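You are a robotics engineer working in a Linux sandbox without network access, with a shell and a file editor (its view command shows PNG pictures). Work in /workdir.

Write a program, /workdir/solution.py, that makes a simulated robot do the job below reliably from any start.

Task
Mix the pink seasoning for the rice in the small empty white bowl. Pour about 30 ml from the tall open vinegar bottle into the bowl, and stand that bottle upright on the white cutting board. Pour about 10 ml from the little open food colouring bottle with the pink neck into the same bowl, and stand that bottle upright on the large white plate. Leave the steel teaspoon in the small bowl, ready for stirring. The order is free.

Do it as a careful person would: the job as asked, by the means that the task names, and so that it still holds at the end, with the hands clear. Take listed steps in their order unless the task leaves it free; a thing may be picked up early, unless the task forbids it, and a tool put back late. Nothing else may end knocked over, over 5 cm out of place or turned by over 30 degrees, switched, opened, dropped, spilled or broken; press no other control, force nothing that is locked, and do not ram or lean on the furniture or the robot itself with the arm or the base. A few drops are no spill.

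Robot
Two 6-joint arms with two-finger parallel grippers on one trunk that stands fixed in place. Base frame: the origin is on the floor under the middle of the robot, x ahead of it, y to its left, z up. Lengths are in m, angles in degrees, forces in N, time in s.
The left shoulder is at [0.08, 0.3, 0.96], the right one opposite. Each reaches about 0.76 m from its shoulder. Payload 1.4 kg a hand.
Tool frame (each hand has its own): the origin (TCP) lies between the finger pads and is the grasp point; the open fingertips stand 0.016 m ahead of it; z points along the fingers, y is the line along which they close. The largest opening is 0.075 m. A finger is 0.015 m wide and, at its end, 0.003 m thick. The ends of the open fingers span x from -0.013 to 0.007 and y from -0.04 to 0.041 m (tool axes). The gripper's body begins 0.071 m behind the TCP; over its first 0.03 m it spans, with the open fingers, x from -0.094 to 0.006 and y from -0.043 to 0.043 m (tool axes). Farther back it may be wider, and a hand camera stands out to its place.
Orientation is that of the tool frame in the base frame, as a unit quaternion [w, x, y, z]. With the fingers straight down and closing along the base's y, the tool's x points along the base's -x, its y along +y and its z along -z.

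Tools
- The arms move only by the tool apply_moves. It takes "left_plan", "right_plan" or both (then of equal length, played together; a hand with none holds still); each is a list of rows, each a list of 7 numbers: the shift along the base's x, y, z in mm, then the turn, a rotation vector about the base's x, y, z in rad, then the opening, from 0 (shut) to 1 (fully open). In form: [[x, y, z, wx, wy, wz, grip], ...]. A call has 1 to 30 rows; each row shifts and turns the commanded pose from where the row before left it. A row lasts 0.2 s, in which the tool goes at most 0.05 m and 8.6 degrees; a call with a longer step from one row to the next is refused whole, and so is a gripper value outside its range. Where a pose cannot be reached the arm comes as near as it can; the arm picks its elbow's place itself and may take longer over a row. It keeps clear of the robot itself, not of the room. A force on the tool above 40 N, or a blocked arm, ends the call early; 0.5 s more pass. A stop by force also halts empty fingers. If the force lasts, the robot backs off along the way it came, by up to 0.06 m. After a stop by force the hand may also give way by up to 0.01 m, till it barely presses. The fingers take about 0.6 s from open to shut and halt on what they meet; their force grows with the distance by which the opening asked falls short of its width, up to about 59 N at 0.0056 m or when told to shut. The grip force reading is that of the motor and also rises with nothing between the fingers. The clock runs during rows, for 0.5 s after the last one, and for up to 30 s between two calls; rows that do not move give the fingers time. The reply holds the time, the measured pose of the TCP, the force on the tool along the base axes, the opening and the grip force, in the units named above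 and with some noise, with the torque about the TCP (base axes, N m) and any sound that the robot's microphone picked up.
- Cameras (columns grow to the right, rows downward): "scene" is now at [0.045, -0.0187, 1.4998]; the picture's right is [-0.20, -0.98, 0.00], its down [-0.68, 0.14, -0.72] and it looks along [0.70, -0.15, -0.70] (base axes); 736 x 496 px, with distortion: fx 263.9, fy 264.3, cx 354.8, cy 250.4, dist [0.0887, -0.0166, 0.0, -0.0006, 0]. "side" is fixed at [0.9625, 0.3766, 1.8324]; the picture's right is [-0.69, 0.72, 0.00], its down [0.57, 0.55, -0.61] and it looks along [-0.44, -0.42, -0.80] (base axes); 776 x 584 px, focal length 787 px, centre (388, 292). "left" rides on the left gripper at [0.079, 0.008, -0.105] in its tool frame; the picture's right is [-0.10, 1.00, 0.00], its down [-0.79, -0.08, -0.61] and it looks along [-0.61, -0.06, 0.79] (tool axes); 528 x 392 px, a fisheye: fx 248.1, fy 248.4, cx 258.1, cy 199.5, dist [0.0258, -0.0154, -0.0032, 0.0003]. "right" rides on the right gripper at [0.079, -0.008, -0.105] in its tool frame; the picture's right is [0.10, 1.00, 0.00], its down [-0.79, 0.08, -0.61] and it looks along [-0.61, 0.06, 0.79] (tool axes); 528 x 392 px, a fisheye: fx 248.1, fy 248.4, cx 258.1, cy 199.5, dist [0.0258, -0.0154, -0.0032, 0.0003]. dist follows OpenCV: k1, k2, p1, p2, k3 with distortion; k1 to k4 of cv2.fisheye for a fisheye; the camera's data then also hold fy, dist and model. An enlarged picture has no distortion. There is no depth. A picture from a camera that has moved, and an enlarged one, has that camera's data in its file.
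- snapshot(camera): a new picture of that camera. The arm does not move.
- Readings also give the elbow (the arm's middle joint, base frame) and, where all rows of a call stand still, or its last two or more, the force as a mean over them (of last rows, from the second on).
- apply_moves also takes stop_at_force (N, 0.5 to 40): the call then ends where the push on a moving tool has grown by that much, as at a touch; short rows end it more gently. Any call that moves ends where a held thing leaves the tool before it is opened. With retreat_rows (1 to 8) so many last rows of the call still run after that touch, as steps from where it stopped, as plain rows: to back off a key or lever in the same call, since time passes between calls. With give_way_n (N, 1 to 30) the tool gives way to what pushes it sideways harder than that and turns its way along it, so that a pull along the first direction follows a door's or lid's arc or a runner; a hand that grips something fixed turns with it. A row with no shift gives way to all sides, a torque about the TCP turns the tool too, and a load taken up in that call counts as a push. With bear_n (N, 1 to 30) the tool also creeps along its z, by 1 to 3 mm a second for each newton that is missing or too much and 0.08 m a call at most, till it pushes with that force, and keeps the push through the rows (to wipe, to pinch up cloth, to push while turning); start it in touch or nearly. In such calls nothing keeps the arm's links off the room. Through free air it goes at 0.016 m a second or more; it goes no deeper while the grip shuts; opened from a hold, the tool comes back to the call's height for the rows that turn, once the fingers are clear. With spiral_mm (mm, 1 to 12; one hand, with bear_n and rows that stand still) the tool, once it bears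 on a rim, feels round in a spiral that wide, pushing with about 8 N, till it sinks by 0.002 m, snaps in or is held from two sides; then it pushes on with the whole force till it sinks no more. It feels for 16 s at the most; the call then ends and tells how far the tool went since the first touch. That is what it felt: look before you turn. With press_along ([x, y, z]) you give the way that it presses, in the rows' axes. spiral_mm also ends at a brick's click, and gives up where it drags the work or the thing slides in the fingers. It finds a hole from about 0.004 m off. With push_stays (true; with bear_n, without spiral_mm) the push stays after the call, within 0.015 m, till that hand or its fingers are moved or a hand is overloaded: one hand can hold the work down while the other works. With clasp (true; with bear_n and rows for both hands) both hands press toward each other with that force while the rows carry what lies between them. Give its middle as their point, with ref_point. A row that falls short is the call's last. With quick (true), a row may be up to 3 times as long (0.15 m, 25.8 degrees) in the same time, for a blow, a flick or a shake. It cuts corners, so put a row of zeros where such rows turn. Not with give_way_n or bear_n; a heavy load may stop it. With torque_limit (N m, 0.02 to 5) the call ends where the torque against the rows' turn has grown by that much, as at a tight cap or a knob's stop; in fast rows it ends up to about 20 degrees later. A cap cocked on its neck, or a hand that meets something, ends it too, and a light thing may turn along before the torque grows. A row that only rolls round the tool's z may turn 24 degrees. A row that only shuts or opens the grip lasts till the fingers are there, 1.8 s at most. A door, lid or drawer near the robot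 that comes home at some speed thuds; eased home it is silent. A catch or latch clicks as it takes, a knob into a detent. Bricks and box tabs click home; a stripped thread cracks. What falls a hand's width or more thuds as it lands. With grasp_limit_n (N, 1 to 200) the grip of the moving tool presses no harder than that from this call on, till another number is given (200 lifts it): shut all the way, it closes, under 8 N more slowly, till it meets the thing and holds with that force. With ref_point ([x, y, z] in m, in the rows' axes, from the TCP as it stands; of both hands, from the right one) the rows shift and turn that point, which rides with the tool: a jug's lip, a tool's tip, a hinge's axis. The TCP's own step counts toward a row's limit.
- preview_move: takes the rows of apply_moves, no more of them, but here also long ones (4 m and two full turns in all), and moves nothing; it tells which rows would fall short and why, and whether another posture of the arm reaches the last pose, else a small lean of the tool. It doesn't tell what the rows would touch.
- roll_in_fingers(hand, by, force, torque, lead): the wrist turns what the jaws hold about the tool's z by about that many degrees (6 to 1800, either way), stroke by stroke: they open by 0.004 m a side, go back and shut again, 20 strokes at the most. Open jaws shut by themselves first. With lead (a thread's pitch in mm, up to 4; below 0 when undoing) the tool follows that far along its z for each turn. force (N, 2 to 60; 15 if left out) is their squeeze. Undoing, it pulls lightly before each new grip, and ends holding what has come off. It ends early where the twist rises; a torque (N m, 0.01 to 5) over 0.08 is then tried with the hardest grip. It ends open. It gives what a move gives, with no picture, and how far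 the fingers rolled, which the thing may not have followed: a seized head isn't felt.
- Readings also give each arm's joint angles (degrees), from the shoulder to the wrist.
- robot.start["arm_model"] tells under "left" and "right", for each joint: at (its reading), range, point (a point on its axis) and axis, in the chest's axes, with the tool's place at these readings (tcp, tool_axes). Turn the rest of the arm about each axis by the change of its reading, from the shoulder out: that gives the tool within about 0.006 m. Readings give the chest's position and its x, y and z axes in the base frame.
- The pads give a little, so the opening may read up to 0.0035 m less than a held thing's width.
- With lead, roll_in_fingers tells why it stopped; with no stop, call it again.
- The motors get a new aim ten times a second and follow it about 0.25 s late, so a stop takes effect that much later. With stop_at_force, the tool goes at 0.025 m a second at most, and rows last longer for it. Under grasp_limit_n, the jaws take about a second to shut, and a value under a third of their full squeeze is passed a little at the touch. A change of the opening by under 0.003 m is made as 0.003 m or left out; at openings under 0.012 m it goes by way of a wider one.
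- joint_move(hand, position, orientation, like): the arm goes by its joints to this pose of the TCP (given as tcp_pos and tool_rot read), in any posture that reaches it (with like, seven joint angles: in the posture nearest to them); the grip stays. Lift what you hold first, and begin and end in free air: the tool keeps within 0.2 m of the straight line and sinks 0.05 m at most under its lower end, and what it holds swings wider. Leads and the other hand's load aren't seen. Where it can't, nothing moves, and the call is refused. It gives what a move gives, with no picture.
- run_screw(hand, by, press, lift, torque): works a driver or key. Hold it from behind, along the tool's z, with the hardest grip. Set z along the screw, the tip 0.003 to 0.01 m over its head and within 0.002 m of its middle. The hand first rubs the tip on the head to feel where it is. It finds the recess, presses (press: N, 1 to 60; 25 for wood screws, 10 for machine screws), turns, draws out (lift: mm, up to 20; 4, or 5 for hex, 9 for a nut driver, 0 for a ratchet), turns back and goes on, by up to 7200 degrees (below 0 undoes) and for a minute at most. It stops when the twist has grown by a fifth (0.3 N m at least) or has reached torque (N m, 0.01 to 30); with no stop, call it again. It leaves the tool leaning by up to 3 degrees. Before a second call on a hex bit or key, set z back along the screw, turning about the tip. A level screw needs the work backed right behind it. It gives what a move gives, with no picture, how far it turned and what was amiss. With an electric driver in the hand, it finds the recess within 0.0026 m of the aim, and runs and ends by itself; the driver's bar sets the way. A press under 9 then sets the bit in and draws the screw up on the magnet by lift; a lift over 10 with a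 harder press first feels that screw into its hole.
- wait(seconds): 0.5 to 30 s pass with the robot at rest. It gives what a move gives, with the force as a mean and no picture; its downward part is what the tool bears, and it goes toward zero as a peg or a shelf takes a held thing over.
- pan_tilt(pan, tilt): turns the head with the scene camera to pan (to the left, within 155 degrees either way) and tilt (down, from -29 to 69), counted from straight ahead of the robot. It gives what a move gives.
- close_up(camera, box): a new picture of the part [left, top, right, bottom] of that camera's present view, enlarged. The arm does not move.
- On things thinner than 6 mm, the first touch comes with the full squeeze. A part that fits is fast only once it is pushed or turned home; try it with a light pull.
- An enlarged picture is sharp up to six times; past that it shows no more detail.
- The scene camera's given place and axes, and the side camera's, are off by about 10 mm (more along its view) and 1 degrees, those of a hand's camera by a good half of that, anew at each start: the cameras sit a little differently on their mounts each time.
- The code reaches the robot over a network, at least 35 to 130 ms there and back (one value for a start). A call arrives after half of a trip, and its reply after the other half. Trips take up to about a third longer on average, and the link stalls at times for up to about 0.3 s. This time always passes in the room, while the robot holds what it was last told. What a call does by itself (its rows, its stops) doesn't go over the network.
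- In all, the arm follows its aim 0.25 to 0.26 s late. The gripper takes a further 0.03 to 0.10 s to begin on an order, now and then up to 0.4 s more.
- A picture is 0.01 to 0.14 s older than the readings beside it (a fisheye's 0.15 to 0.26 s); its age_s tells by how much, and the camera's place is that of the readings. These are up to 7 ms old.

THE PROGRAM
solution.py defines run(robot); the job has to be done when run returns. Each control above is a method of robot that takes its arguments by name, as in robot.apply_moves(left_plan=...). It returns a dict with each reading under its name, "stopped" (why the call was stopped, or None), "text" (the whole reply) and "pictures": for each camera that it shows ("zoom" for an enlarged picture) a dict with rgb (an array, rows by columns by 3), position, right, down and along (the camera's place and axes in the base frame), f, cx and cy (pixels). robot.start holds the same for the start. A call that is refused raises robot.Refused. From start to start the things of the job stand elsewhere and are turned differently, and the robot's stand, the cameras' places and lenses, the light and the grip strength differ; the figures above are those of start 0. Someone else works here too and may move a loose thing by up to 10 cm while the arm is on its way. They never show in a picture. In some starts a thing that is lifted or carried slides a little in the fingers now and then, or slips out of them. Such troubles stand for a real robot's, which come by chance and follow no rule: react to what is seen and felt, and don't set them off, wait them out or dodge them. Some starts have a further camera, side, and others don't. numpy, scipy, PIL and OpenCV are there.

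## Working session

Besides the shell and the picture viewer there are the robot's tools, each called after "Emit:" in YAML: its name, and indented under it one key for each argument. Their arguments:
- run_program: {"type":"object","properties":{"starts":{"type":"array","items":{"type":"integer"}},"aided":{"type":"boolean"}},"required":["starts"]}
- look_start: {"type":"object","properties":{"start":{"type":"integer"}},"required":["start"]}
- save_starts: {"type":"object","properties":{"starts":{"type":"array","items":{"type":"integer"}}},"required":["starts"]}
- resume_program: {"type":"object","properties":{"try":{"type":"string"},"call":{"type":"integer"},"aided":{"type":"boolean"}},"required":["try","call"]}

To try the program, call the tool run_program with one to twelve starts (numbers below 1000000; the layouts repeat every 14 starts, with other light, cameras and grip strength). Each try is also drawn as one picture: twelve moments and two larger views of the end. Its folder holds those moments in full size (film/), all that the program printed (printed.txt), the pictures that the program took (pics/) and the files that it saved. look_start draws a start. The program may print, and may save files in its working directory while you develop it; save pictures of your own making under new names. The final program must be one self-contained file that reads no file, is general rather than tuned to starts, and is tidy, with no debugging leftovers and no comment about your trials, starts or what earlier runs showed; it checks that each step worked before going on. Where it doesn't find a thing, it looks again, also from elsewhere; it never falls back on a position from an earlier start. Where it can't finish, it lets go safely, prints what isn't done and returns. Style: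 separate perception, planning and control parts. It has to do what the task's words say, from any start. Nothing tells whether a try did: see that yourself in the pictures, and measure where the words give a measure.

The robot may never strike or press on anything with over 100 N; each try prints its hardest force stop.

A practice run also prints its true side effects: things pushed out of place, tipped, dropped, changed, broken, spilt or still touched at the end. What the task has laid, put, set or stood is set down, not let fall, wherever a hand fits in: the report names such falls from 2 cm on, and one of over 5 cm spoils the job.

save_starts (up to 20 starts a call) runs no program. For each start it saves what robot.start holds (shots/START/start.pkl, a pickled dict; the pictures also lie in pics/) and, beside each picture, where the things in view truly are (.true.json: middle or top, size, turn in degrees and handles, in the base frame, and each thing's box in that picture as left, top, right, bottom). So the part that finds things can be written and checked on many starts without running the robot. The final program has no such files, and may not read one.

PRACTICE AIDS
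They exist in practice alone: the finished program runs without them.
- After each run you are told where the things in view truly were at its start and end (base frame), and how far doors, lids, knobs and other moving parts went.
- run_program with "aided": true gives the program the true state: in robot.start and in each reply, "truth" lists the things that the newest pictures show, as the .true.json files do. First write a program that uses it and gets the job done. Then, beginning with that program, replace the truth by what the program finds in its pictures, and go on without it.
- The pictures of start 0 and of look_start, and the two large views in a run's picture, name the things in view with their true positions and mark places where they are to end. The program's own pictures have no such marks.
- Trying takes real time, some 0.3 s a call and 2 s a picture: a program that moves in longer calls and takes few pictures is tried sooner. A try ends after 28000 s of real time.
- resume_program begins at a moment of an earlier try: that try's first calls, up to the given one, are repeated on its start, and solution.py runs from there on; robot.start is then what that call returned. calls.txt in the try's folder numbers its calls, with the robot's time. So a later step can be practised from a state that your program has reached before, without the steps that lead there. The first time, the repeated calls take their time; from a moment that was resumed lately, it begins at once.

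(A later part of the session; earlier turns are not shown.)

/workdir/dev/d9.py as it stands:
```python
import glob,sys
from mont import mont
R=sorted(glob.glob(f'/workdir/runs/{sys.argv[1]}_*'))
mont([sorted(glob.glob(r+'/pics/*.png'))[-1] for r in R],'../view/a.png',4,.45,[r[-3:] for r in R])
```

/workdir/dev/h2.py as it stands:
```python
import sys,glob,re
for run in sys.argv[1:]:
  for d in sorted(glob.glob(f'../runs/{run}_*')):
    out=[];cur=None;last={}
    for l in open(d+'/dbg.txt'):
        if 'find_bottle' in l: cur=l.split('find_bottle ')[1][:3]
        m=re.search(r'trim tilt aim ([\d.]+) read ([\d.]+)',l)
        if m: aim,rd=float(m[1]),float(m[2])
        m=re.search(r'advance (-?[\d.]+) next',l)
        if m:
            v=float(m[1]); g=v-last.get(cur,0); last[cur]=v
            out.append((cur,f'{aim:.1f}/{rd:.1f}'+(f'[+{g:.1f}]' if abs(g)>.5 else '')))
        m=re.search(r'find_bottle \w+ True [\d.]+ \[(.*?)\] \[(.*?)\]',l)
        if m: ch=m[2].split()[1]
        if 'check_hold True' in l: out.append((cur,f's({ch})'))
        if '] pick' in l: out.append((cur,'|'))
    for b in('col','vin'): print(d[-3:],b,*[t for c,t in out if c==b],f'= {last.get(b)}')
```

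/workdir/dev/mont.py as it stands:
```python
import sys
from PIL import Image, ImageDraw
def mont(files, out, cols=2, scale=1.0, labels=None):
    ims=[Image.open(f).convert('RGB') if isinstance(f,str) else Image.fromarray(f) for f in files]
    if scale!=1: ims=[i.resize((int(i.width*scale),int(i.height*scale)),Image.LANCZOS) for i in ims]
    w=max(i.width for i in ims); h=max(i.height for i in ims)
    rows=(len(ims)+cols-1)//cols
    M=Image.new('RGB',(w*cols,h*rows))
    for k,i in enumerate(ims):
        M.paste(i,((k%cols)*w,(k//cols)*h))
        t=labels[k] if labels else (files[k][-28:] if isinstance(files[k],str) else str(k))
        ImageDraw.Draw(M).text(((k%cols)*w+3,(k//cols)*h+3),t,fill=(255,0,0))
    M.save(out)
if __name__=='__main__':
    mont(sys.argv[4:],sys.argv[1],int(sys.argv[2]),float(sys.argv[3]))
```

Emit:
run_program:
  starts: [20,25,136,200,201,223,233,237,241,244,213,218]
  aided: true

```text
start 20: the program ran to its end; ended at 393 s after 249 calls; force stops 0; side effects: none; picture: runs/040_start20/film.png
truly, at the start (base frame, m): rice vinegar bottle middle [0.582, -0.207, 0.999], turned -82.0 degrees; small rice bowl middle [0.521, -0.063, 0.93], turned 21.0 degrees; board top [0.765, 0.03, 0.911], turned -88.0 degrees; food colouring bottle middle [0.563, 0.077, 0.943], turned -152.0 degrees; serving plate top [0.428, 0.366, 0.906], turned 75.0 degrees; teaspoon middle [0.385, 0.074, 0.907], turned 97.0 degrees; vinegar cap middle [0.5, -0.35, 0.908], turned -90.0 degrees; serving plate middle [0.428, 0.366, 0.91], turned 75.0 degrees; right unit drawer middle [0.577, -0.25, 0.78], slid to 0.0 (shut 0.0, open 0.475); colouring cap middle [0.6, 0.38, 0.908], turned -90.0 degrees
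truly, at the end (base frame, m): rice vinegar bottle middle [0.706, -0.086, 1.01], turned -80.0 degrees; small rice bowl middle [0.521, -0.063, 0.93], turned 21.0 degrees; board top [0.765, 0.03, 0.911], turned -88.0 degrees; food colouring bottle middle [0.435, 0.366, 0.949], turned -97.0 degrees; serving plate top [0.428, 0.366, 0.906], turned 75.0 degrees; teaspoon middle [0.546, -0.083, 0.949], turned 147.0 degrees; serving plate middle [0.428, 0.366, 0.91], turned 75.0 degrees; vinegar cap middle [0.5, -0.35, 0.908], turned -90.0 degrees
truly, parts that move: right unit drawer slides from 0 (shut) to 475 (open) mm: 0 at the start, 0 to 0 on the way, 0 at the end; lunch box catch turns from 0 (shut) to 100 (open) degrees: 0 at the start, 0 to 0 on the way, 0 at the end; lunch box lid turns from 0 (shut) to 105 (open) degrees: -0 at the start, -0 to -0 on the way, -0 at the end; right middle cupboard door turns from 0 (shut) to 108 (open) degrees: 0 at the start, 0 to 0 on the way, 0 at the end
col . . . . 87.9:2.2 89.7:6.9 91.5:6.7 91.4:10.4 = 9.7
vin . 81.7:0.6 83.3:0.6 84.7:3.5 86.2:19.4 85.6:22.7 86.4:32.4 = 32.4

start 25: the program ran to its end; ended at 430 s after 274 calls; force stops 0; side effects: none; picture: runs/040_start25/film.png
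truly, at the start (base frame, m): rice vinegar bottle middle [0.574, -0.292, 0.999], turned 67.0 degrees; small rice bowl middle [0.528, 0.059, 0.93], turned 39.0 degrees; board top [0.765, 0.08, 0.911], turned -88.0 degrees; food colouring bottle middle [0.383, 0.19, 0.943], turned -17.0 degrees; serving plate top [0.52, 0.32, 0.906], turned -90.0 degrees; teaspoon middle [0.39, 0.041, 0.907], turned 111.0 degrees; vinegar cap middle [0.5, -0.3, 0.908], turned -90.0 degrees; serving plate middle [0.52, 0.32, 0.91], turned -90.0 degrees; right unit drawer middle [0.577, -0.2, 0.78], slid to 0.0 (shut 0.0, open 0.475); colouring cap middle [0.6, 0.43, 0.908], turned -90.0 degrees; right middle cupboard door middle [0.379, 0.276, 0.51], turned to 0.0 degrees (shut 0.0, open 108.0)
truly, at the end (base frame, m): rice vinegar bottle middle [0.704, -0.038, 1.01], turned 124.0 degrees; small rice bowl middle [0.528, 0.059, 0.93], turned 39.0 degrees; board top [0.765, 0.08, 0.911], turned -88.0 degrees; food colouring bottle middle [0.531, 0.322, 0.949], turned -12.0 degrees; serving plate top [0.52, 0.32, 0.906], turned -90.0 degrees; teaspoon middle [0.557, 0.039, 0.95], turned 139.0 degrees
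truly, parts that move: right unit drawer slides from 0 (shut) to 475 (open) mm: 0 at the start, 0 to 0 on the way, 0 at the end; right middle cupboard door turns from 0 (shut) to 108 (open) degrees: 0 at the start, 0 to 0 on the way, 0 at the end; lunch box catch turns from 0 (shut) to 100 (open) degrees: 0 at the start, 0 to 0 on the way, 0 at the end; lunch box lid turns from 0 (shut) to 105 (open) degrees: -0 at the start, -0 to -0 on the way, -0 at the end
Trying again: the vinegar is not quite where it was expected
Trying again: the right arm has stopped in row 6 (right hand): the held thing left the tool; the commanded pose is now the measured one
col . 83.0:2.6 85.0:6.9 86.5:6.6 87.2:10.1 = 9.7
vin . . . . . . 88.4:1.6 89.8:18.2 89.1:22.3 90.2:30.8 = 30.9

start 136: the program ran to its end; ended at 449 s after 286 calls; force stops 0; side effects: none; picture: runs/040_start136/film.png
truly, at the start (base frame, m): rice vinegar bottle middle [0.528, -0.256, 0.999], turned -111.0 degrees; small rice bowl middle [0.6, -0.107, 0.93], turned 179.0 degrees; board top [0.815, -0.02, 0.911], turned -88.0 degrees; food colouring bottle middle [0.512, 0.001, 0.943], turned 116.0 degrees; serving plate top [0.464, 0.208, 0.906], turned -1.0 degrees; teaspoon middle [0.441, -0.05, 0.907], turned 101.0 degrees; serving plate middle [0.464, 0.208, 0.91], turned -1.0 degrees; vinegar cap middle [0.55, -0.4, 0.908], turned -90.0 degrees; right unit drawer middle [0.627, -0.3, 0.78], slid to 0.0 (shut 0.0, open 0.475); colouring cap middle [0.65, 0.33, 0.908], turned -90.0 degrees; right middle cupboard door middle [0.429, 0.176, 0.51], turned to 0.0 degrees (shut 0.0, open 108.0)
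truly, at the end (base frame, m): rice vinegar bottle middle [0.757, -0.139, 1.01], turned -85.0 degrees; small rice bowl middle [0.6, -0.107, 0.93], turned 179.0 degrees; board top [0.815, -0.02, 0.911], turned -89.0 degrees; food colouring bottle middle [0.462, 0.199, 0.949], turned 154.0 degrees; serving plate top [0.464, 0.208, 0.906], turned -1.0 degrees; teaspoon middle [0.638, -0.093, 0.952], turned 179.0 degrees; vinegar cap middle [0.55, -0.4, 0.908], turned -90.0 degrees
truly, parts that move: right unit drawer slides from 0 (shut) to 475 (open) mm: 0 at the start, 0 to 0 on the way, 0 at the end; right middle cupboard door turns from 0 (shut) to 108 (open) degrees: 0 at the start, 0 to 0 on the way, 0 at the end; lunch box catch turns from 0 (shut) to 100 (open) degrees: 0 at the start, 0 to 0 on the way, 0 at the end
Trying again: the right arm has stopped in row 2 (right hand): the held thing left the tool; the commanded pose is now the measured one
Trying again: the spoon is not quite where it was expected
col . . . . 87.7:2.0 89.7:5.1 91.1:9.0 91.3:9.4 = 9.9
vin . . 83.7:-0.9 . . 88.4:11.9 88.1:14.6 88.7:22.8 89.4:30.1 = 30.4

start 200: the program ran to its end; ended at 578 s after 352 calls; force stops 0; side effects: none; picture: runs/040_start200/film.png
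truly, at the start (base frame, m): rice vinegar bottle middle [0.692, -0.32, 0.999], turned 90.0 degrees; small rice bowl middle [0.57, -0.035, 0.93], turned 4.0 degrees; board top [0.815, -0.02, 0.911], turned -88.0 degrees; food colouring bottle middle [0.425, 0.054, 0.943], turned 75.0 degrees; serving plate top [0.487, 0.273, 0.906], turned -20.0 degrees; teaspoon middle [0.507, -0.195, 0.907], turned -1.0 degrees; serving plate middle [0.487, 0.273, 0.91], turned -20.0 degrees; vinegar cap middle [0.55, -0.4, 0.908], turned -90.0 degrees; right unit drawer middle [0.627, -0.3, 0.78], slid to 0.0 (shut 0.0, open 0.475); colouring cap middle [0.65, 0.33, 0.908], turned -90.0 degrees; right middle cupboard door middle [0.429, 0.176, 0.51], turned to 0.0 degrees (shut 0.0, open 108.0)
truly, at the end (base frame, m): rice vinegar bottle middle [0.744, -0.116, 1.01], turned 105.0 degrees; small rice bowl middle [0.57, -0.035, 0.93], turned 4.0 degrees; board top [0.815, -0.02, 0.911], turned -88.0 degrees; food colouring bottle middle [0.493, 0.271, 0.949], turned 105.0 degrees; serving plate top [0.487, 0.273, 0.906], turned -20.0 degrees; teaspoon middle [0.54, -0.01, 0.954], turned -34.0 degrees
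truly, parts that move: right unit drawer slides from 0 (shut) to 475 (open) mm: 0 at the start, 0 to 0 on the way, 0 at the end; right middle cupboard door turns from 0 (shut) to 108 (open) degrees: 0 at the start, 0 to 0 on the way, 0 at the end; lunch box catch turns from 0 (shut) to 100 (open) degrees: 0 at the start, 0 to 0 on the way, 0 at the end; lunch box lid turns from 0 (shut) to 105 (open) degrees: -0 at the start, -0 to -0 on the way, -0 at the end
Trying again: the right arm has stopped in row 11 (right hand): the held thing left the tool; the commanded pose is now the measured one
Trying again: the right arm has stopped in row 10 (right hand): the held thing left the tool; the commanded pose is now the measured one
col . . 84.8:2.3 86.7:5.1 87.7:7.4 89.2:9.9 = 9.7
vin . . . . . 85.8:3.3 87.2:18.5 85.8:18.3 86.3:18.4 86.4:18.7 86.7:25.8 86.5:25.2 85.9:25.1 86.3:26.7 86.3:28.1 = 28.2

start 201: the program ran to its end; ended at 387 s after 241 calls; force stops 0; side effects: none; picture: runs/040_start201/film.png
truly, at the start (base frame, m): rice vinegar bottle middle [0.44, -0.271, 0.999], turned 11.0 degrees; small rice bowl middle [0.537, -0.008, 0.93], turned -87.0 degrees; board top [0.765, 0.03, 0.911], turned -88.0 degrees; food colouring bottle middle [0.579, 0.129, 0.943], turned 61.0 degrees; serving plate top [0.52, 0.27, 0.906], turned -90.0 degrees; teaspoon middle [0.393, -0.082, 0.907], turned -143.0 degrees; vinegar cap middle [0.5, -0.35, 0.908], turned -90.0 degrees; serving plate middle [0.52, 0.27, 0.91], turned -90.0 degrees; colouring cap middle [0.6, 0.38, 0.908], turned -90.0 degrees; right unit drawer middle [0.577, -0.25, 0.78], slid to 0.0 (shut 0.0, open 0.475); right middle cupboard door middle [0.379, 0.226, 0.51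], turned to 0.0 degrees (shut 0.0, open 108.0)
truly, at the end (base frame, m): rice vinegar bottle middle [0.699, -0.082, 1.01], turned 35.0 degrees; small rice bowl middle [0.537, -0.008, 0.93], turned -87.0 degrees; board top [0.765, 0.03, 0.911], turned -88.0 degrees; food colouring bottle middle [0.521, 0.266, 0.949], turned 118.0 degrees; serving plate top [0.52, 0.27, 0.906], turned -90.0 degrees; teaspoon middle [0.572, 0.008, 0.951], turned -149.0 degrees
truly, parts that move: right unit drawer slides from 0 (shut) to 475 (open) mm: 0 at the start, 0 to 0 on the way, 0 at the end; right middle cupboard door turns from 0 (shut) to 108 (open) degrees: 0 at the start, 0 to 0 on the way, 0 at the end; lunch box catch turns from 0 (shut) to 100 (open) degrees: 0 at the start, 0 to 0 on the way, 0 at the end
col . . . 86.2:3.3 88.2:7.0 89.4:9.3 = 8.6
vin . . . . 86.0:3.6 86.8:14.3 86.7:21.9 86.9:21.8 86.6:22.3 87.2:25.8 87.3:27.3 = 28.3

start 223: the program ran to its end; ended at 426 s after 268 calls; force stops 0; side effects: none; picture: runs/040_start223/film.png
truly, at the start (base frame, m): rice vinegar bottle middle [0.384, -0.239, 0.999], turned 55.0 degrees; small rice bowl middle [0.527, -0.084, 0.93], turned -21.0 degrees; board top [0.765, 0.03, 0.911], turned -88.0 degrees; food colouring bottle middle [0.574, 0.077, 0.943], turned 134.0 degrees; serving plate top [0.52, 0.27, 0.906], turned -90.0 degrees; teaspoon middle [0.392, -0.083, 0.907], turned 90.0 degrees; vinegar cap middle [0.5, -0.35, 0.908], turned -90.0 degrees; serving plate middle [0.52, 0.27, 0.91], turned -90.0 degrees; colouring cap middle [0.6, 0.38, 0.908], turned -90.0 degrees; right unit drawer middle [0.577, -0.25, 0.78], slid to 0.0 (shut 0.0, open 0.475); right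 middle cupboard door middle [0.379, 0.226, 0.51], turned to 0.0 degrees (shut 0.0, open 108.0)
truly, at the end (base frame, m): rice vinegar bottle middle [0.712, 0.096, 1.01], turned 93.0 degrees; small rice bowl middle [0.527, -0.084, 0.93], turned -21.0 degrees; board top [0.765, 0.03, 0.911], turned -89.0 degrees; food colouring bottle middle [0.523, 0.265, 0.949], turned 141.0 degrees; serving plate top [0.52, 0.27, 0.906], turned -90.0 degrees; teaspoon middle [0.546, -0.052, 0.95], turned -142.0 degrees
truly, parts that move: right unit drawer slides from 0 (shut) to 475 (open) mm: 0 at the start, 0 to 0 on the way, 0 at the end; right middle cupboard door turns from 0 (shut) to 108 (open) degrees: 0 at the start, 0 to 0 on the way, 0 at the end
col . . . . 87.8:3.7 89.4:7.2 90.9:9.5 = 8.7
vin . . 83.0:0.6 . . . 88.5:3.4 89.8:18.4 89.0:21.4 88.6:21.2 89.0:22.6 89.6:26.3 89.8:33.6 = 33.2

start 233: the program ran to its end; ended at 370 s after 224 calls; force stops 0; side effects: none; picture: runs/040_start233/film.png
truly, at the start (base frame, m): rice vinegar bottle middle [0.558, -0.1, 0.999], turned 16.0 degrees; small rice bowl middle [0.519, 0.055, 0.93], turned 121.0 degrees; board top [0.765, 0.03, 0.911], turned -88.0 degrees; food colouring bottle middle [0.391, 0.064, 0.943], turned -163.0 degrees; serving plate top [0.52, 0.27, 0.906], turned -90.0 degrees; teaspoon middle [0.418, -0.108, 0.907], turned 81.0 degrees; serving plate middle [0.52, 0.27, 0.91], turned -90.0 degrees; vinegar cap middle [0.5, -0.35, 0.908], turned -90.0 degrees; right unit drawer middle [0.577, -0.25, 0.78], slid to 0.0 (shut 0.0, open 0.475); colouring cap middle [0.6, 0.38, 0.908], turned -90.0 degrees; right middle cupboard door middle [0.379, 0.226, 0.51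], turned to 0.0 degrees (shut 0.0, open 108.0)
truly, at the end (base frame, m): rice vinegar bottle middle [0.691, -0.029, 1.01], turned -15.0 degrees; small rice bowl middle [0.519, 0.054, 0.93], turned 121.0 degrees; board top [0.765, 0.03, 0.911], turned -88.0 degrees; food colouring bottle middle [0.52, 0.269, 0.949], turned -137.0 degrees; serving plate top [0.52, 0.27, 0.906], turned -90.0 degrees; teaspoon middle [0.539, 0.02, 0.951], turned 102.0 degrees
truly, parts that move: right unit drawer slides from 0 (shut) to 475 (open) mm: 0 at the start, 0 to 0 on the way, 0 at the end; right middle cupboard door turns from 0 (shut) to 108 (open) degrees: 0 at the start, 0 to 0 on the way, 0 at the end
col . . 84.7:3.1 86.6:6.9 88.1:8.4 88.3:11.1 = 11.0
vin . . . . 86.6:6.0 87.3:16.7 87.5:22.0 87.7:28.2 = 28.4

start 237: the program ran to its end; ended at 508 s after 310 calls; force stops 0; side effects: none; picture: runs/040_start237/film.png
truly, at the start (base frame, m): rice vinegar bottle middle [0.384, -0.239, 0.999], turned 55.0 degrees; small rice bowl middle [0.527, -0.084, 0.93], turned -21.0 degrees; board top [0.765, 0.03, 0.911], turned -88.0 degrees; food colouring bottle middle [0.574, 0.077, 0.943], turned 134.0 degrees; serving plate top [0.52, 0.27, 0.906], turned -90.0 degrees; teaspoon middle [0.392, -0.083, 0.907], turned 90.0 degrees; vinegar cap middle [0.5, -0.35, 0.908], turned -90.0 degrees; serving plate middle [0.52, 0.27, 0.91], turned -90.0 degrees; colouring cap middle [0.6, 0.38, 0.908], turned -90.0 degrees; right unit drawer middle [0.577, -0.25, 0.78], slid to 0.0 (shut 0.0, open 0.475); right middle cupboard door middle [0.379, 0.226, 0.51], turned to 0.0 degrees (shut 0.0, open 108.0)
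truly, at the end (base frame, m): rice vinegar bottle middle [0.7, 0.068, 1.01], turned 92.0 degrees; small rice bowl middle [0.527, -0.084, 0.93], turned -21.0 degrees; board top [0.765, 0.03, 0.911], turned -89.0 degrees; food colouring bottle middle [0.518, 0.256, 0.949], turned 128.0 degrees; serving plate top [0.52, 0.27, 0.906], turned -90.0 degrees; teaspoon middle [0.562, -0.064, 0.951], turned -160.0 degrees
truly, parts that move: right unit drawer slides from 0 (shut) to 475 (open) mm: 0 at the start, 0 to 0 on the way, 0 at the end; right middle cupboard door turns from 0 (shut) to 108 (open) degrees: 0 at the start, 0 to 0 on the way, 0 at the end
col . . . . . . . 86.8:1.8 88.8:2.4 89.9:2.0 90.4:8.3 91.3:10.6 = 10.7
vin . . . . 85.9:0.9 87.3:12.6 87.3:17.9 87.6:22.0 88.9:34.1 = 34.9

start 241: the program ran to its end; ended at 459 s after 291 calls; force stops 0; side effects: none; picture: runs/040_start241/film.png
truly, at the start (base frame, m): rice vinegar bottle middle [0.547, -0.33, 0.999], turned -12.0 degrees; small rice bowl middle [0.524, -0.128, 0.93], turned 158.0 degrees; board top [0.765, -0.02, 0.911], turned -88.0 degrees; food colouring bottle middle [0.546, 0.04, 0.943], turned -7.0 degrees; serving plate top [0.445, 0.232, 0.906], turned 112.0 degrees; teaspoon middle [0.418, -0.164, 0.907], turned -89.0 degrees; serving plate middle [0.445, 0.232, 0.91], turned 112.0 degrees; vinegar cap middle [0.5, -0.4, 0.908], turned -90.0 degrees; right unit drawer middle [0.577, -0.3, 0.78], slid to 0.0 (shut 0.0, open 0.475); colouring cap middle [0.6, 0.33, 0.908], turned -90.0 degrees; right middle cupboard door middle [0.379, 0.176, 0.51], turned to 0.0 degrees (shut 0.0, open 108.0)
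truly, at the end (base frame, m): rice vinegar bottle middle [0.69, -0.158, 1.01], turned 24.0 degrees; small rice bowl middle [0.524, -0.128, 0.93], turned 158.0 degrees; board top [0.765, -0.02, 0.911], turned -88.0 degrees; food colouring bottle middle [0.438, 0.211, 0.949], turned 36.0 degrees; serving plate top [0.445, 0.232, 0.906], turned 112.0 degrees; teaspoon middle [0.563, -0.123, 0.951], turned -163.0 degrees; vinegar cap middle [0.5, -0.4, 0.908], turned -90.0 degrees
truly, parts that move: right unit drawer slides from 0 (shut) to 475 (open) mm: 0 at the start, 0 to 0 on the way, 0 at the end; right middle cupboard door turns from 0 (shut) to 108 (open) degrees: 0 at the start, 0 to 0 on the way, 0 at the end; lunch box catch turns from 0 (shut) to 100 (open) degrees: 0 at the start, 0 to 0 on the way, 0 at the end; lunch box lid turns from 0 (shut) to 105 (open) degrees: -0 at the start, -0 to -0 on the way, -0 at the end
Trying again: the colouring is not quite where it was expected
col . . . . 87.7:3.1 89.2:7.1 90.8:7.6 90.9:10.1 = 9.6
vin . . . . 85.3:-1.1 86.9:12.3 86.4:14.9 87.2:23.1 87.7:23.3 87.3:28.1 = 28.5

start 244: the program ran to its end; ended at 410 s after 247 calls; force stops 0; side effects: none; picture: runs/040_start244/film.png
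truly, at the start (base frame, m): rice vinegar bottle middle [0.582, -0.207, 0.999], turned -82.0 degrees; small rice bowl middle [0.521, -0.063, 0.93], turned 21.0 degrees; board top [0.765, 0.03, 0.911], turned -88.0 degrees; food colouring bottle middle [0.563, 0.077, 0.943], turned -152.0 degrees; serving plate top [0.428, 0.366, 0.906], turned 75.0 degrees; teaspoon middle [0.385, 0.074, 0.907], turned 97.0 degrees; vinegar cap middle [0.5, -0.35, 0.908], turned -90.0 degrees; serving plate middle [0.428, 0.366, 0.91], turned 75.0 degrees; right unit drawer middle [0.577, -0.25, 0.78], slid to 0.0 (shut 0.0, open 0.475); colouring cap middle [0.6, 0.38, 0.908], turned -90.0 degrees
truly, at the end (base frame, m): rice vinegar bottle middle [0.694, -0.102, 1.01], turned -80.0 degrees; small rice bowl middle [0.521, -0.063, 0.93], turned 21.0 degrees; board top [0.765, 0.03, 0.911], turned -88.0 degrees; food colouring bottle middle [0.435, 0.371, 0.949], turned -101.0 degrees; serving plate top [0.428, 0.366, 0.906], turned 75.0 degrees; teaspoon middle [0.55, -0.092, 0.952], turned 137.0 degrees; serving plate middle [0.428, 0.366, 0.91], turned 75.0 degrees; vinegar cap middle [0.5, -0.35, 0.908], turned -90.0 degrees
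truly, parts that move: right unit drawer slides from 0 (shut) to 475 (open) mm: 0 at the start, 0 to 0 on the way, 0 at the end; lunch box catch turns from 0 (shut) to 100 (open) degrees: 0 at the start, 0 to 0 on the way, 0 at the end; lunch box lid turns from 0 (shut) to 105 (open) degrees: -0 at the start, -0 to -0 on the way, -0 at the end; right middle cupboard door turns from 0 (shut) to 108 (open) degrees: 0 at the start, 0 to 0 on the way, 0 at the end
col . . . . 87.6:3.0 88.8:7.9 90.0:10.6 = 9.9
vin . . . . . 87.0:13.6 86.5:18.9 86.8:24.5 86.3:24.5 87.0:30.4 = 30.6

start 213: the program ran to its end; ended at 453 s after 266 calls; force stops 0; side effects: none; picture: runs/040_start213/film.png
truly, at the start (base frame, m): rice vinegar bottle middle [0.547, -0.33, 0.999], turned -12.0 degrees; small rice bowl middle [0.524, -0.128, 0.93], turned 158.0 degrees; board top [0.765, -0.02, 0.911], turned -88.0 degrees; food colouring bottle middle [0.546, 0.04, 0.943], turned -7.0 degrees; serving plate top [0.445, 0.232, 0.906], turned 112.0 degrees; teaspoon middle [0.418, -0.164, 0.907], turned -89.0 degrees; serving plate middle [0.445, 0.232, 0.91], turned 112.0 degrees; vinegar cap middle [0.5, -0.4, 0.908], turned -90.0 degrees; right unit drawer middle [0.577, -0.3, 0.78], slid to 0.0 (shut 0.0, open 0.475); colouring cap middle [0.6, 0.33, 0.908], turned -90.0 degrees; right middle cupboard door middle [0.379, 0.176, 0.51], turned to 0.0 degrees (shut 0.0, open 108.0)
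truly, at the end (base frame, m): rice vinegar bottle middle [0.71, -0.144, 1.01], turned 26.0 degrees; small rice bowl middle [0.524, -0.128, 0.93], turned 158.0 degrees; board top [0.765, -0.02, 0.911], turned -88.0 degrees; food colouring bottle middle [0.442, 0.229, 0.949], turned 24.0 degrees; serving plate top [0.445, 0.232, 0.906], turned 112.0 degrees; teaspoon middle [0.559, -0.125, 0.95], turned -154.0 degrees; vinegar cap middle [0.5, -0.4, 0.908], turned -90.0 degrees
truly, parts that move: right unit drawer slides from 0 (shut) to 475 (open) mm: 0 at the start, 0 to 0 on the way, 0 at the end; right middle cupboard door turns from 0 (shut) to 108 (open) degrees: 0 at the start, 0 to 0 on the way, 0 at the end; lunch box catch turns from 0 (shut) to 100 (open) degrees: 0 at the start, 0 to 0 on the way, 0 at the end
Trying again: the bowl is not seen where it was
col . . . . 87.1:3.3 88.9:6.9 90.2:8.9 91.0:10.3 = 10.0
vin . . . . . . . 87.3:8.4 87.9:17.3 88.0:24.0 88.1:28.2 = 27.0

start 218: the program ran to its end; ended at 388 s after 244 calls; force stops 0; side effects: none; picture: runs/040_start218/film.png
truly, at the start (base frame, m): rice vinegar bottle middle [0.44, -0.178, 0.999], turned -157.0 degrees; small rice bowl middle [0.524, -0.049, 0.93], turned 66.0 degrees; board top [0.765, 0.03, 0.911], turned -88.0 degrees; food colouring bottle middle [0.584, 0.116, 0.943], turned 26.0 degrees; serving plate top [0.468, 0.379, 0.906], turned -95.0 degrees; teaspoon middle [0.41, -0.05, 0.907], turned -90.0 degrees; vinegar cap middle [0.5, -0.35, 0.908], turned -90.0 degrees; serving plate middle [0.468, 0.379, 0.91], turned -95.0 degrees; right unit drawer middle [0.577, -0.25, 0.78], slid to 0.0 (shut 0.0, open 0.475); colouring cap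 middle [0.6, 0.38, 0.908], turned -90.0 degrees; right middle cupboard door middle [0.379, 0.226, 0.51], turned to 0.0 degrees (shut 0.0, open 108.0)
truly, at the end (base frame, m): rice vinegar bottle middle [0.704, 0.093, 1.01], turned -135.0 degrees; small rice bowl middle [0.524, -0.049, 0.93], turned 66.0 degrees; board top [0.765, 0.03, 0.911], turned -89.0 degrees; food colouring bottle middle [0.472, 0.384, 0.949], turned 62.0 degrees; serving plate top [0.468, 0.379, 0.906], turned -95.0 degrees; teaspoon middle [0.555, -0.019, 0.952], turned -149.0 degrees; serving plate middle [0.468, 0.379, 0.91], turned -95.0 degrees
truly, parts that move: right unit drawer slides from 0 (shut) to 475 (open) mm: 0 at the start, 0 to 0 on the way, 0 at the end; right middle cupboard door turns from 0 (shut) to 108 (open) degrees: 0 at the start, 0 to 0 on the way, 0 at the end
col . . . 86.0:3.7 87.7:7.3 88.9:9.1 89.6:10.3 = 9.7
vin . . . . . 86.6:1.8 87.7:13.0 87.6:20.6 87.8:24.0 88.6:30.7 = 30.8
```

```bash
cd /workdir/runs; for s in 25 136 200; do echo == $s; grep -A9 -E "STOPPED" 040_start$s/dbg.txt | cut -c1-190; done; cd ../dev; python3 h2.py 040 | grep vin; python3 d9.py 040
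```

```text
== 25
191 STOPPED stopped in row 6 (right hand): the held thing left the tool; the commanded pose is now the measured one
192 RESUME aim-pose [-29.   1.  -1.] [-0.1 -4.3  3.6] aimq [ 12.  13. 109. -11. -40.  14.] [11.6, 9.8, 0.0, 110.5, -21.3, 130.7, 13.2] w 0.0378 0.0 [ 0.574 -0.297  1.053]
192 [135 p57] find_bottle vin True 1.00 [-10.  -2.   0.] [-3.5  4.1  0. ] ([0.575, -0.292, 0.999], 1)
192 [135 p57] check_hold True secure False [0.012 0.    0.15 ] 11.8
196 [138 p57] lower_to_touch True [1. 1. 2.]
198 [140 p58] find_bottle vin True 0.96 [-2. -1. -1.] [-1.7  1.8 -0. ] ([0.575, -0.292, 0.999], 1)
198 [140 p58] check_hold True secure False [0.013 0.    0.152] 10.0
201 PRINT Trying again: the right arm has stopped in row 6 (right hand): the held thing left the tool; the commanded pose is now the measured one
205 [145 p60] find_spoon 0.59 [0.384 0.029 0.9  ] -72 ([0.39, 0.041, 0.907], 0)
205 [145 p60] update unseen [] boa[0.758 0.065] pla[0.519 0.31 ] bow[0.526 0.046] vin[ 0.571 -0.312] col[0.531 0.313] pin[0.593 0.415] yel[ 0.491 -0.315] spo[0.362 0.096]
== 136
201 STOPPED stopped in row 2 (right hand): the held thing left the tool; the commanded pose is now the measured one
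202 RESUME aim-pose [-28.   1.  -5.] [-0.4 -4.8 -0.2] aimq [  4.   2. 118.  -7.   3.  -1.] [5.8, -0.2, 0.0, 117.0, -9.8, 90.2, -4.2] w 0.0414 0.0 [ 0.54  -0.255  1.047]
202 [135 p54] find_bottle vin True 1.00 [-8. -0.  0.] [-0.2  3.5  0. ] ([0.53, -0.253, 0.999], 1)
202 [135 p54] check_hold True secure False [0.01  0.    0.145] 19.0
205 [138 p54] lower_to_touch True [2. 1. 1.]
207 [140 p55] find_bottle vin True 1.00 [-1. -0. -0.] [-0.3  1.   0. ] ([0.53, -0.253, 0.999], 1)
207 [140 p55] check_hold False secure False [0.01  0.    0.145] 19.0
211 PRINT Trying again: the right arm has stopped in row 2 (right hand): the held thing left the tool; the commanded pose is now the measured one
214 [145 p57] find_spoon 0.65 [ 0.446 -0.054  0.9  ] -84 ([0.441, -0.05, 0.907], 0)
214 [145 p57] update unseen [] boa[ 0.816 -0.015] pla[0.463 0.208] bow[ 0.604 -0.105] vin[ 0.536 -0.25 ] col[0.463 0.2  ] pin[0.641 0.329] yel[ 0.557 -0.397] spo[0.438 0.016]
== 200
458 STOPPED stopped in row 11 (right hand): the held thing left the tool; the commanded pose is now the measured one
459 RESUME aim-pose [ 2. -0.  4.] [0.3 0.1 0.2] aimq [16. 13. 94. 44. -8. 14.] [14.2, 15.2, 0.0, 91.5, 47.8, 95.6, 18.7] w 0.0 0.0 [ 0.455 -0.202  0.967]
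459 PRINT Trying again: the right arm has stopped in row 11 (right hand): the held thing left the tool; the commanded pose is now the measured one
464 [285 p119] find_spoon 0.64 [ 0.465 -0.199  0.9  ] 180 ([0.481, -0.201, 0.907], 13)
464 [285 p119] update unseen [] boa[ 0.789 -0.015] pla[0.469 0.278] bow[ 0.555 -0.031] vin[ 0.729 -0.109] col[0.477 0.276] pin[0.625 0.331] yel[ 0.537 -0.397] spo[ 0.535 -0.199]
464 [286 p120] refit_outline bowl 0.98 [-10.   2.   9.] [0.1 0.9 0. ]
464 [286 p120] pool_covered 0.00
464 [288 p122] find_spoon 0.62 [ 0.468 -0.201  0.9  ] 180 ([0.481, -0.201, 0.907], 13)
464 [288 p122] update unseen [] boa[ 0.789 -0.015] pla[0.469 0.278] bow[ 0.555 -0.031] vin[ 0.729 -0.109] col[0.477 0.276] pin[0.625 0.329] yel[ 0.535 -0.397] spo[ 0.538 -0.201]
464 [288 p122] take_spoon left 8.68 (array([ 0.123, -0.005,  0.011]), 0.036)
--
505 STOPPED stopped in row 10 (right hand): the held thing left the tool; the commanded pose is now the measured one
506 RESUME aim-pose [6. 1. 8.] [-0.1  0.7  0.1] aimq [ 16.   7. 101.  43.  -7.  12.] [14.6, 9.4, 0.0, 99.7, 45.4, 94.4, 17.1] w 0.0 0.0 [ 0.428 -0.204  0.963]
506 PRINT Trying again: the right arm has stopped in row 10 (right hand): the held thing left the tool; the commanded pose is now the measured one
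511 [314 p126] find_spoon 0.52 [ 0.453 -0.231  0.9  ] 156 ([0.465, -0.232, 0.907], 18)
511 [314 p126] update unseen [] boa[ 0.789 -0.015] pla[0.469 0.278] bow[ 0.555 -0.031] vin[ 0.728 -0.11 ] col[0.477 0.276] pin[0.625 0.331] yel[ 0.535 -0.397] spo[ 0.517 -0.259]
511 [315 p127] refit_outline bowl 0.98 [-10.   2.   9.] [-0.   0.9 -0. ]
511 [315 p127] pool_covered 0.00
511 [317 p129] find_spoon 0.52 [ 0.452 -0.231  0.9  ] 156 ([0.465, -0.232, 0.907], 18)
511 [317 p129] update unseen [] boa[ 0.789 -0.015] pla[0.469 0.278] bow[ 0.555 -0.031] vin[ 0.728 -0.11 ] col[0.477 0.276] pin[0.623 0.331] yel[ 0.535 -0.397] spo[ 0.515 -0.259]
511 [317 p129] take_spoon left 8.37 (array([ 0.123, -0.004,  0.011]), 0.036)
136 vin s(3.5) | 82.0/80.7 83.5/82.2 84.9/83.7 86.4/85.1[+0.7] 87.9/86.4 89.4/88.4[+12.0] 89.2/88.1[+2.7] 90.0/88.7[+8.2] 90.4/89.4[+7.3] = 30.1
t20 vin | s(-2.5) 82.0/80.6[+0.6] 83.4/81.7 84.8/83.3 86.3/84.7[+2.9] 87.5/86.2[+15.9] 86.9/85.7[+3.3] 87.8/86.4[+9.7] s(1.2) s(2.2) s(-6.5) = 32.4
200 vin | s(-1.3) 82.0/80.4 s(-7.1) 82.8/80.8 s(-3.1) 83.5/81.9 85.0/82.9 86.4/84.5 87.8/85.8[+3.1] 89.1/87.2[+15.2] s(-5.1) 88.0/85.8 s(-3.9) 87.8/86.3 88.4/86.4 88.9/86.7[+7.1] s(-3.1) 88.3/86.5[+-0.6] s(-3.7) 87.9/85.9 88.2/86.3[+1.6] 88.5/86.3[+1.4] | = 28.1
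201 vin | s(-2.2) 82.0/80.6 83.5/82.5 s(-2.5) 84.2/82.7 85.7/84.5 87.1/86.0[+3.5] 87.8/86.8[+10.7] 88.1/86.7[+7.6] 88.1/86.9 s(-3.8) 87.8/86.6 88.2/87.2[+3.5] 88.5/87.3[+1.5] s(2.1) = 27.3
213 vin | s(-1.4) 82.0/77.2 83.4/78.5 84.9/80.1 86.3/81.5 87.7/83.4 89.2/84.3 90.6/85.7 92.0/87.3[+8.0] 92.5/87.8[+8.9] 92.7/88.0[+6.7] 93.0/88.1[+4.2] = 28.2
218 vin s(0.5) | 82.0/80.4 s(-1.3) 82.7/80.7 84.2/82.2 85.6/83.6 87.0/85.0 88.4/86.6[+1.3] 89.8/87.7[+11.2] 89.7/87.6[+7.6] 89.7/87.8[+3.4] 90.4/88.6[+6.7] s(1.3) = 30.7
223 vin | s(-2.5) 82.0/79.9 83.4/81.7 84.9/83.0 86.3/84.4 s(-2.) 87.0/85.4 88.4/87.0 89.9/88.5[+3.0] 91.2/89.8[+15.0] 90.7/89.0[+3.0] s(-2.3) 90.4/88.6 90.8/89.0[+1.4] 91.2/89.6[+3.7] 91.5/89.8[+7.3] s(1.3) = 33.6
233 vin | 82.0/80.7 83.5/82.2 84.9/83.7 86.3/84.8 87.8/86.6[+6.0] 88.5/87.3[+10.7] 88.6/87.5[+5.3] 88.8/87.7[+6.2] = 28.2
237 vin | s(-4.3) 82.0/79.7 83.5/81.2 84.9/82.7 86.4/84.3 87.8/85.9[+1.1] 89.2/87.3[+11.7] 89.1/87.3[+5.3] 89.6/87.6[+4.1] 90.5/88.9[+12.1] s(1.6) = 34.1
241 vin | s(-1.5) 82.0/80.0 s(-3.2) 82.7/80.5 84.2/82.3 85.6/83.5 87.0/85.3[+-1.3] 88.5/86.9[+13.4] 88.2/86.4[+2.6] 89.0/87.2[+8.2] 89.3/87.7 s(-5.2) 89.0/87.3[+4.8] s(2.) s(1.3) = 28.1
244 vin | 82.0/80.3 83.4/81.5 84.9/83.0 86.3/84.6 s(-4.) 87.0/85.4[+-0.8] 88.5/87.0[+14.1] 88.1/86.5[+5.3] 88.5/86.8[+5.6] s(-3.1) 88.2/86.3 88.5/87.0[+5.9] s(-1.1) = 30.4
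t25 vin s(4.1) s(1.8) | 82.0/80.3 83.5/81.8 84.9/83.5 86.3/84.8 87.8/86.2 s(-1.3) 88.5/86.9 90.0/88.4[+1.5] 91.4/89.8[+16.6] 90.8/89.1[+4.1] 91.7/90.2[+8.5] = 30.8
```

View /workdir/view/a.png

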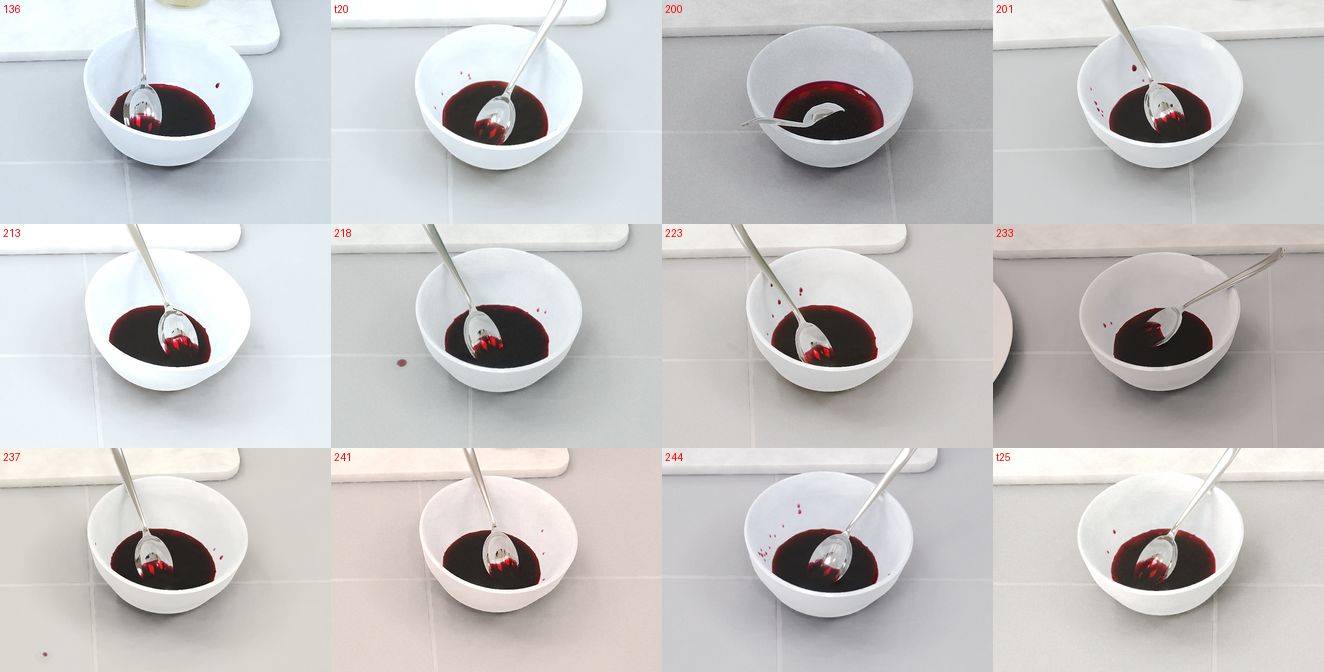

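```bash
cd /workdir/runs; awk '$1>=415' 040_start200/dbg.txt | grep -v -E "update unseen|refit_outline" | cut -c1-200; grep -h -B3 -A2 "STOPPED" 027_start200/dbg.txt | cut -c1-200
```

```text
438 [267 p116] find_spoon 0.56 [ 0.511 -0.198  0.9  ] -178 ([0.507, -0.195, 0.907], 0)
438 [267 p116] agree right [20. -5.  0.] rise 12 skew [0. 0. 0.] [ 0.9 -3.4 -5.7]
443 [270 p116] lower_to_touch True [1. 0. 9.]
446 [273 p117] find_spoon 0.65 [ 0.502 -0.2    0.9  ] 180 ([0.507, -0.195, 0.907], 0)
446 [273 p117] agree right [11. -7.  0.] rise 2 skew [0. 0. 0.] [ 0.9 -3.4 -5.7]
453 [278 p117] lower_to_touch True [ 1.  1. -1.]
458 STOPPED stopped in row 11 (right hand): the held thing left the tool; the commanded pose is now the measured one
459 RESUME aim-pose [ 2. -0.  4.] [0.3 0.1 0.2] aimq [16. 13. 94. 44. -8. 14.] [14.2, 15.2, 0.0, 91.5, 47.8, 95.6, 18.7] w 0.0 0.0 [ 0.455 -0.202  0.967]
459 PRINT Trying again: the right arm has stopped in row 11 (right hand): the held thing left the tool; the commanded pose is now the measured one
464 [285 p119] find_spoon 0.64 [ 0.465 -0.199  0.9  ] 180 ([0.481, -0.201, 0.907], 13)
464 [286 p120] pool_covered 0.00
464 [288 p122] find_spoon 0.62 [ 0.468 -0.201  0.9  ] 180 ([0.481, -0.201, 0.907], 13)
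464 [288 p122] take_spoon left 8.68 (array([ 0.123, -0.005,  0.011]), 0.036)
464 [288 p122] take_spoon right 2.99 (array([ 0.12 , -0.   ,  0.014]), 0.036)
464 [288 p122] spoon_lookouts [array([0.   , 0.   , 0.085]), array([0.  , 0.  , 0.11]), array([0.  , 0.  , 0.06]), array([0.   , 0.   , 0.135])]
480 [292 p123] find_spoon 0.62 [ 0.475 -0.203  0.9  ] -178 ([0.481, -0.201, 0.907], 13)
480 [292 p123] agree right [ 7. -2.  0.] rise 1 skew [0. 0. 0.] [ 0.9 -3.4 -5.7]
489 [298 p123] lower_to_touch True [-1. -0. -2.]
492 [301 p124] find_spoon 0.62 [ 0.475 -0.203  0.9  ] -178 ([0.481, -0.201, 0.907], 13)
492 [301 p124] agree right [ 7. -2.  0.] rise 1 skew [0. 0. 0.] [ 0.9 -3.4 -5.7]
500 [307 p124] lower_to_touch True [ 1.  0. -1.]
505 STOPPED stopped in row 10 (right hand): the held thing left the tool; the commanded pose is now the measured one
506 RESUME aim-pose [6. 1. 8.] [-0.1  0.7  0.1] aimq [ 16.   7. 101.  43.  -7.  12.] [14.6, 9.4, 0.0, 99.7, 45.4, 94.4, 17.1] w 0.0 0.0 [ 0.428 -0.204  0.963]
506 PRINT Trying again: the right arm has stopped in row 10 (right hand): the held thing left the tool; the commanded pose is now the measured one
511 [314 p126] find_spoon 0.52 [ 0.453 -0.231  0.9  ] 156 ([0.465, -0.232, 0.907], 18)
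511 [315 p127] pool_covered 0.00
511 [317 p129] find_spoon 0.52 [ 0.452 -0.231  0.9  ] 156 ([0.465, -0.232, 0.907], 18)
511 [317 p129] take_spoon left 8.37 (array([ 0.123, -0.004,  0.011]), 0.036)
511 [317 p129] take_spoon right 3.00 (array([ 0.12 , -0.   ,  0.014]), 0.036)
511 [317 p129] spoon_lookouts [array([0.   , 0.   , 0.085]), array([0.  , 0.  , 0.11]), array([0.  , 0.  , 0.06]), array([0.   , 0.   , 0.135])]
528 [321 p130] find_spoon 0.46 [ 0.464 -0.234  0.9  ] 158 ([0.465, -0.232, 0.907], 18)
528 [321 p130] agree right [13. -4.  0.] rise 1 skew [0. 0. 0.] [ 0.9 -3.4 -5.7]
536 [327 p130] lower_to_touch True [ 1. -0. -1.]
539 [330 p131] find_spoon 0.48 [ 0.466 -0.236  0.9  ] 158 ([0.465, -0.232, 0.907], 18)
539 [330 p131] agree right [14. -5.  0.] rise 1 skew [0. 0. 0.] [ 0.9 -3.4 -5.7]
547 [336 p131] lower_to_touch True [-1. -0. -1.]
552 [339 p131] take_spoon w [0.0589, 0.0018]
568 [348 p132] lay_spoon w [0.0589, 0.0238]
573 [351 p134] find_spoon 0.39 [ 0.369 -0.235  0.9  ] -84 ([0.54, -0.01, 0.954], 131)
573 [352 p135] pool_covered 0.18
573 PRINT Done: 9.7 of 10 ml colouring poured
573 PRINT Done: colouring bottle on the plate
573 PRINT Done: 28.2 of 30 ml vinegar poured
573 PRINT Done: vinegar bottle on the board
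573 PRINT Done: spoon in the bowl
292 [179 p76] agree right [23. -4.  0.] rise 11 skew [0. 0. 0.] [ 0.6 -3.3 -3.9]
297 [182 p77] find_bottle vin False 0.92 [-0. -1.  0.] [ 0.1  0.  -0. ] None
297 [182 p77] agree right [22. -6.  0.] rise 10 skew [0. 0. 0.] [ 0.6 -3.3 -4. ]
305 STOPPED stopped in row 7 (right hand): the held thing left the tool; the commanded pose is now the measured one
305 RESUME stopped: stopped in row 7 (right hand): the held thing left the tool; the commanded pose is now the measured one aim-pose [-44.   0.   2.] [-0.3 -6.8  0.9] aimq [ -0.  35.  83. -20.  -7.   
left_tcp_pos: [0.2495, 0.6289, 1.1698]
--
582 [347 p142] find_spoon 0.68 [ 0.501 -0.199  0.9  ] 180 None
582 [347 p142] agree right [ 9. -4.  0.] rise 1 skew [0. 0. 0.] [ 0.5 -3.5 -3.5]
589 [352 p142] lower_to_touch True [ 1.  0. -1.]
595 STOPPED stopped in row 10 (right hand): the held thing left the tool; the commanded pose is now the measured one
595 RESUME stopped: stopped in row 10 (right hand): the held thing left the tool; the commanded pose is now the measured one aim-pose [3. 0. 3.] [-0.1  0.5  0. ] aimq [16. 12. 95. 44. -7. 14.] time: 5
left_tcp_pos: [0.2495, 0.6289, 1.1698]
--
628 [374 p149] agree right [10. -4.  0.] rise 2 skew [0. 0. 0.] [ 0.5 -3.5 -3.5]
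636 [380 p149] lower_to_touch True [-0.  0. -2.]
641 [383 p149] take_spoon w [0.0581, 0.0078]
644 STOPPED stopped in row 6 (right hand): the held thing left the tool; the commanded pose is now the measured one
644 RESUME stopped: stopped in row 6 (right hand): the held thing left the tool; the commanded pose is now the measured one aim-pose [-129. -117.  -91.] [ 17.9 -21.5 -63.7] aimq [24. 32. 61. 52. 18. 9
left_tcp_pos: [0.2495, 0.6289, 1.1698]
```

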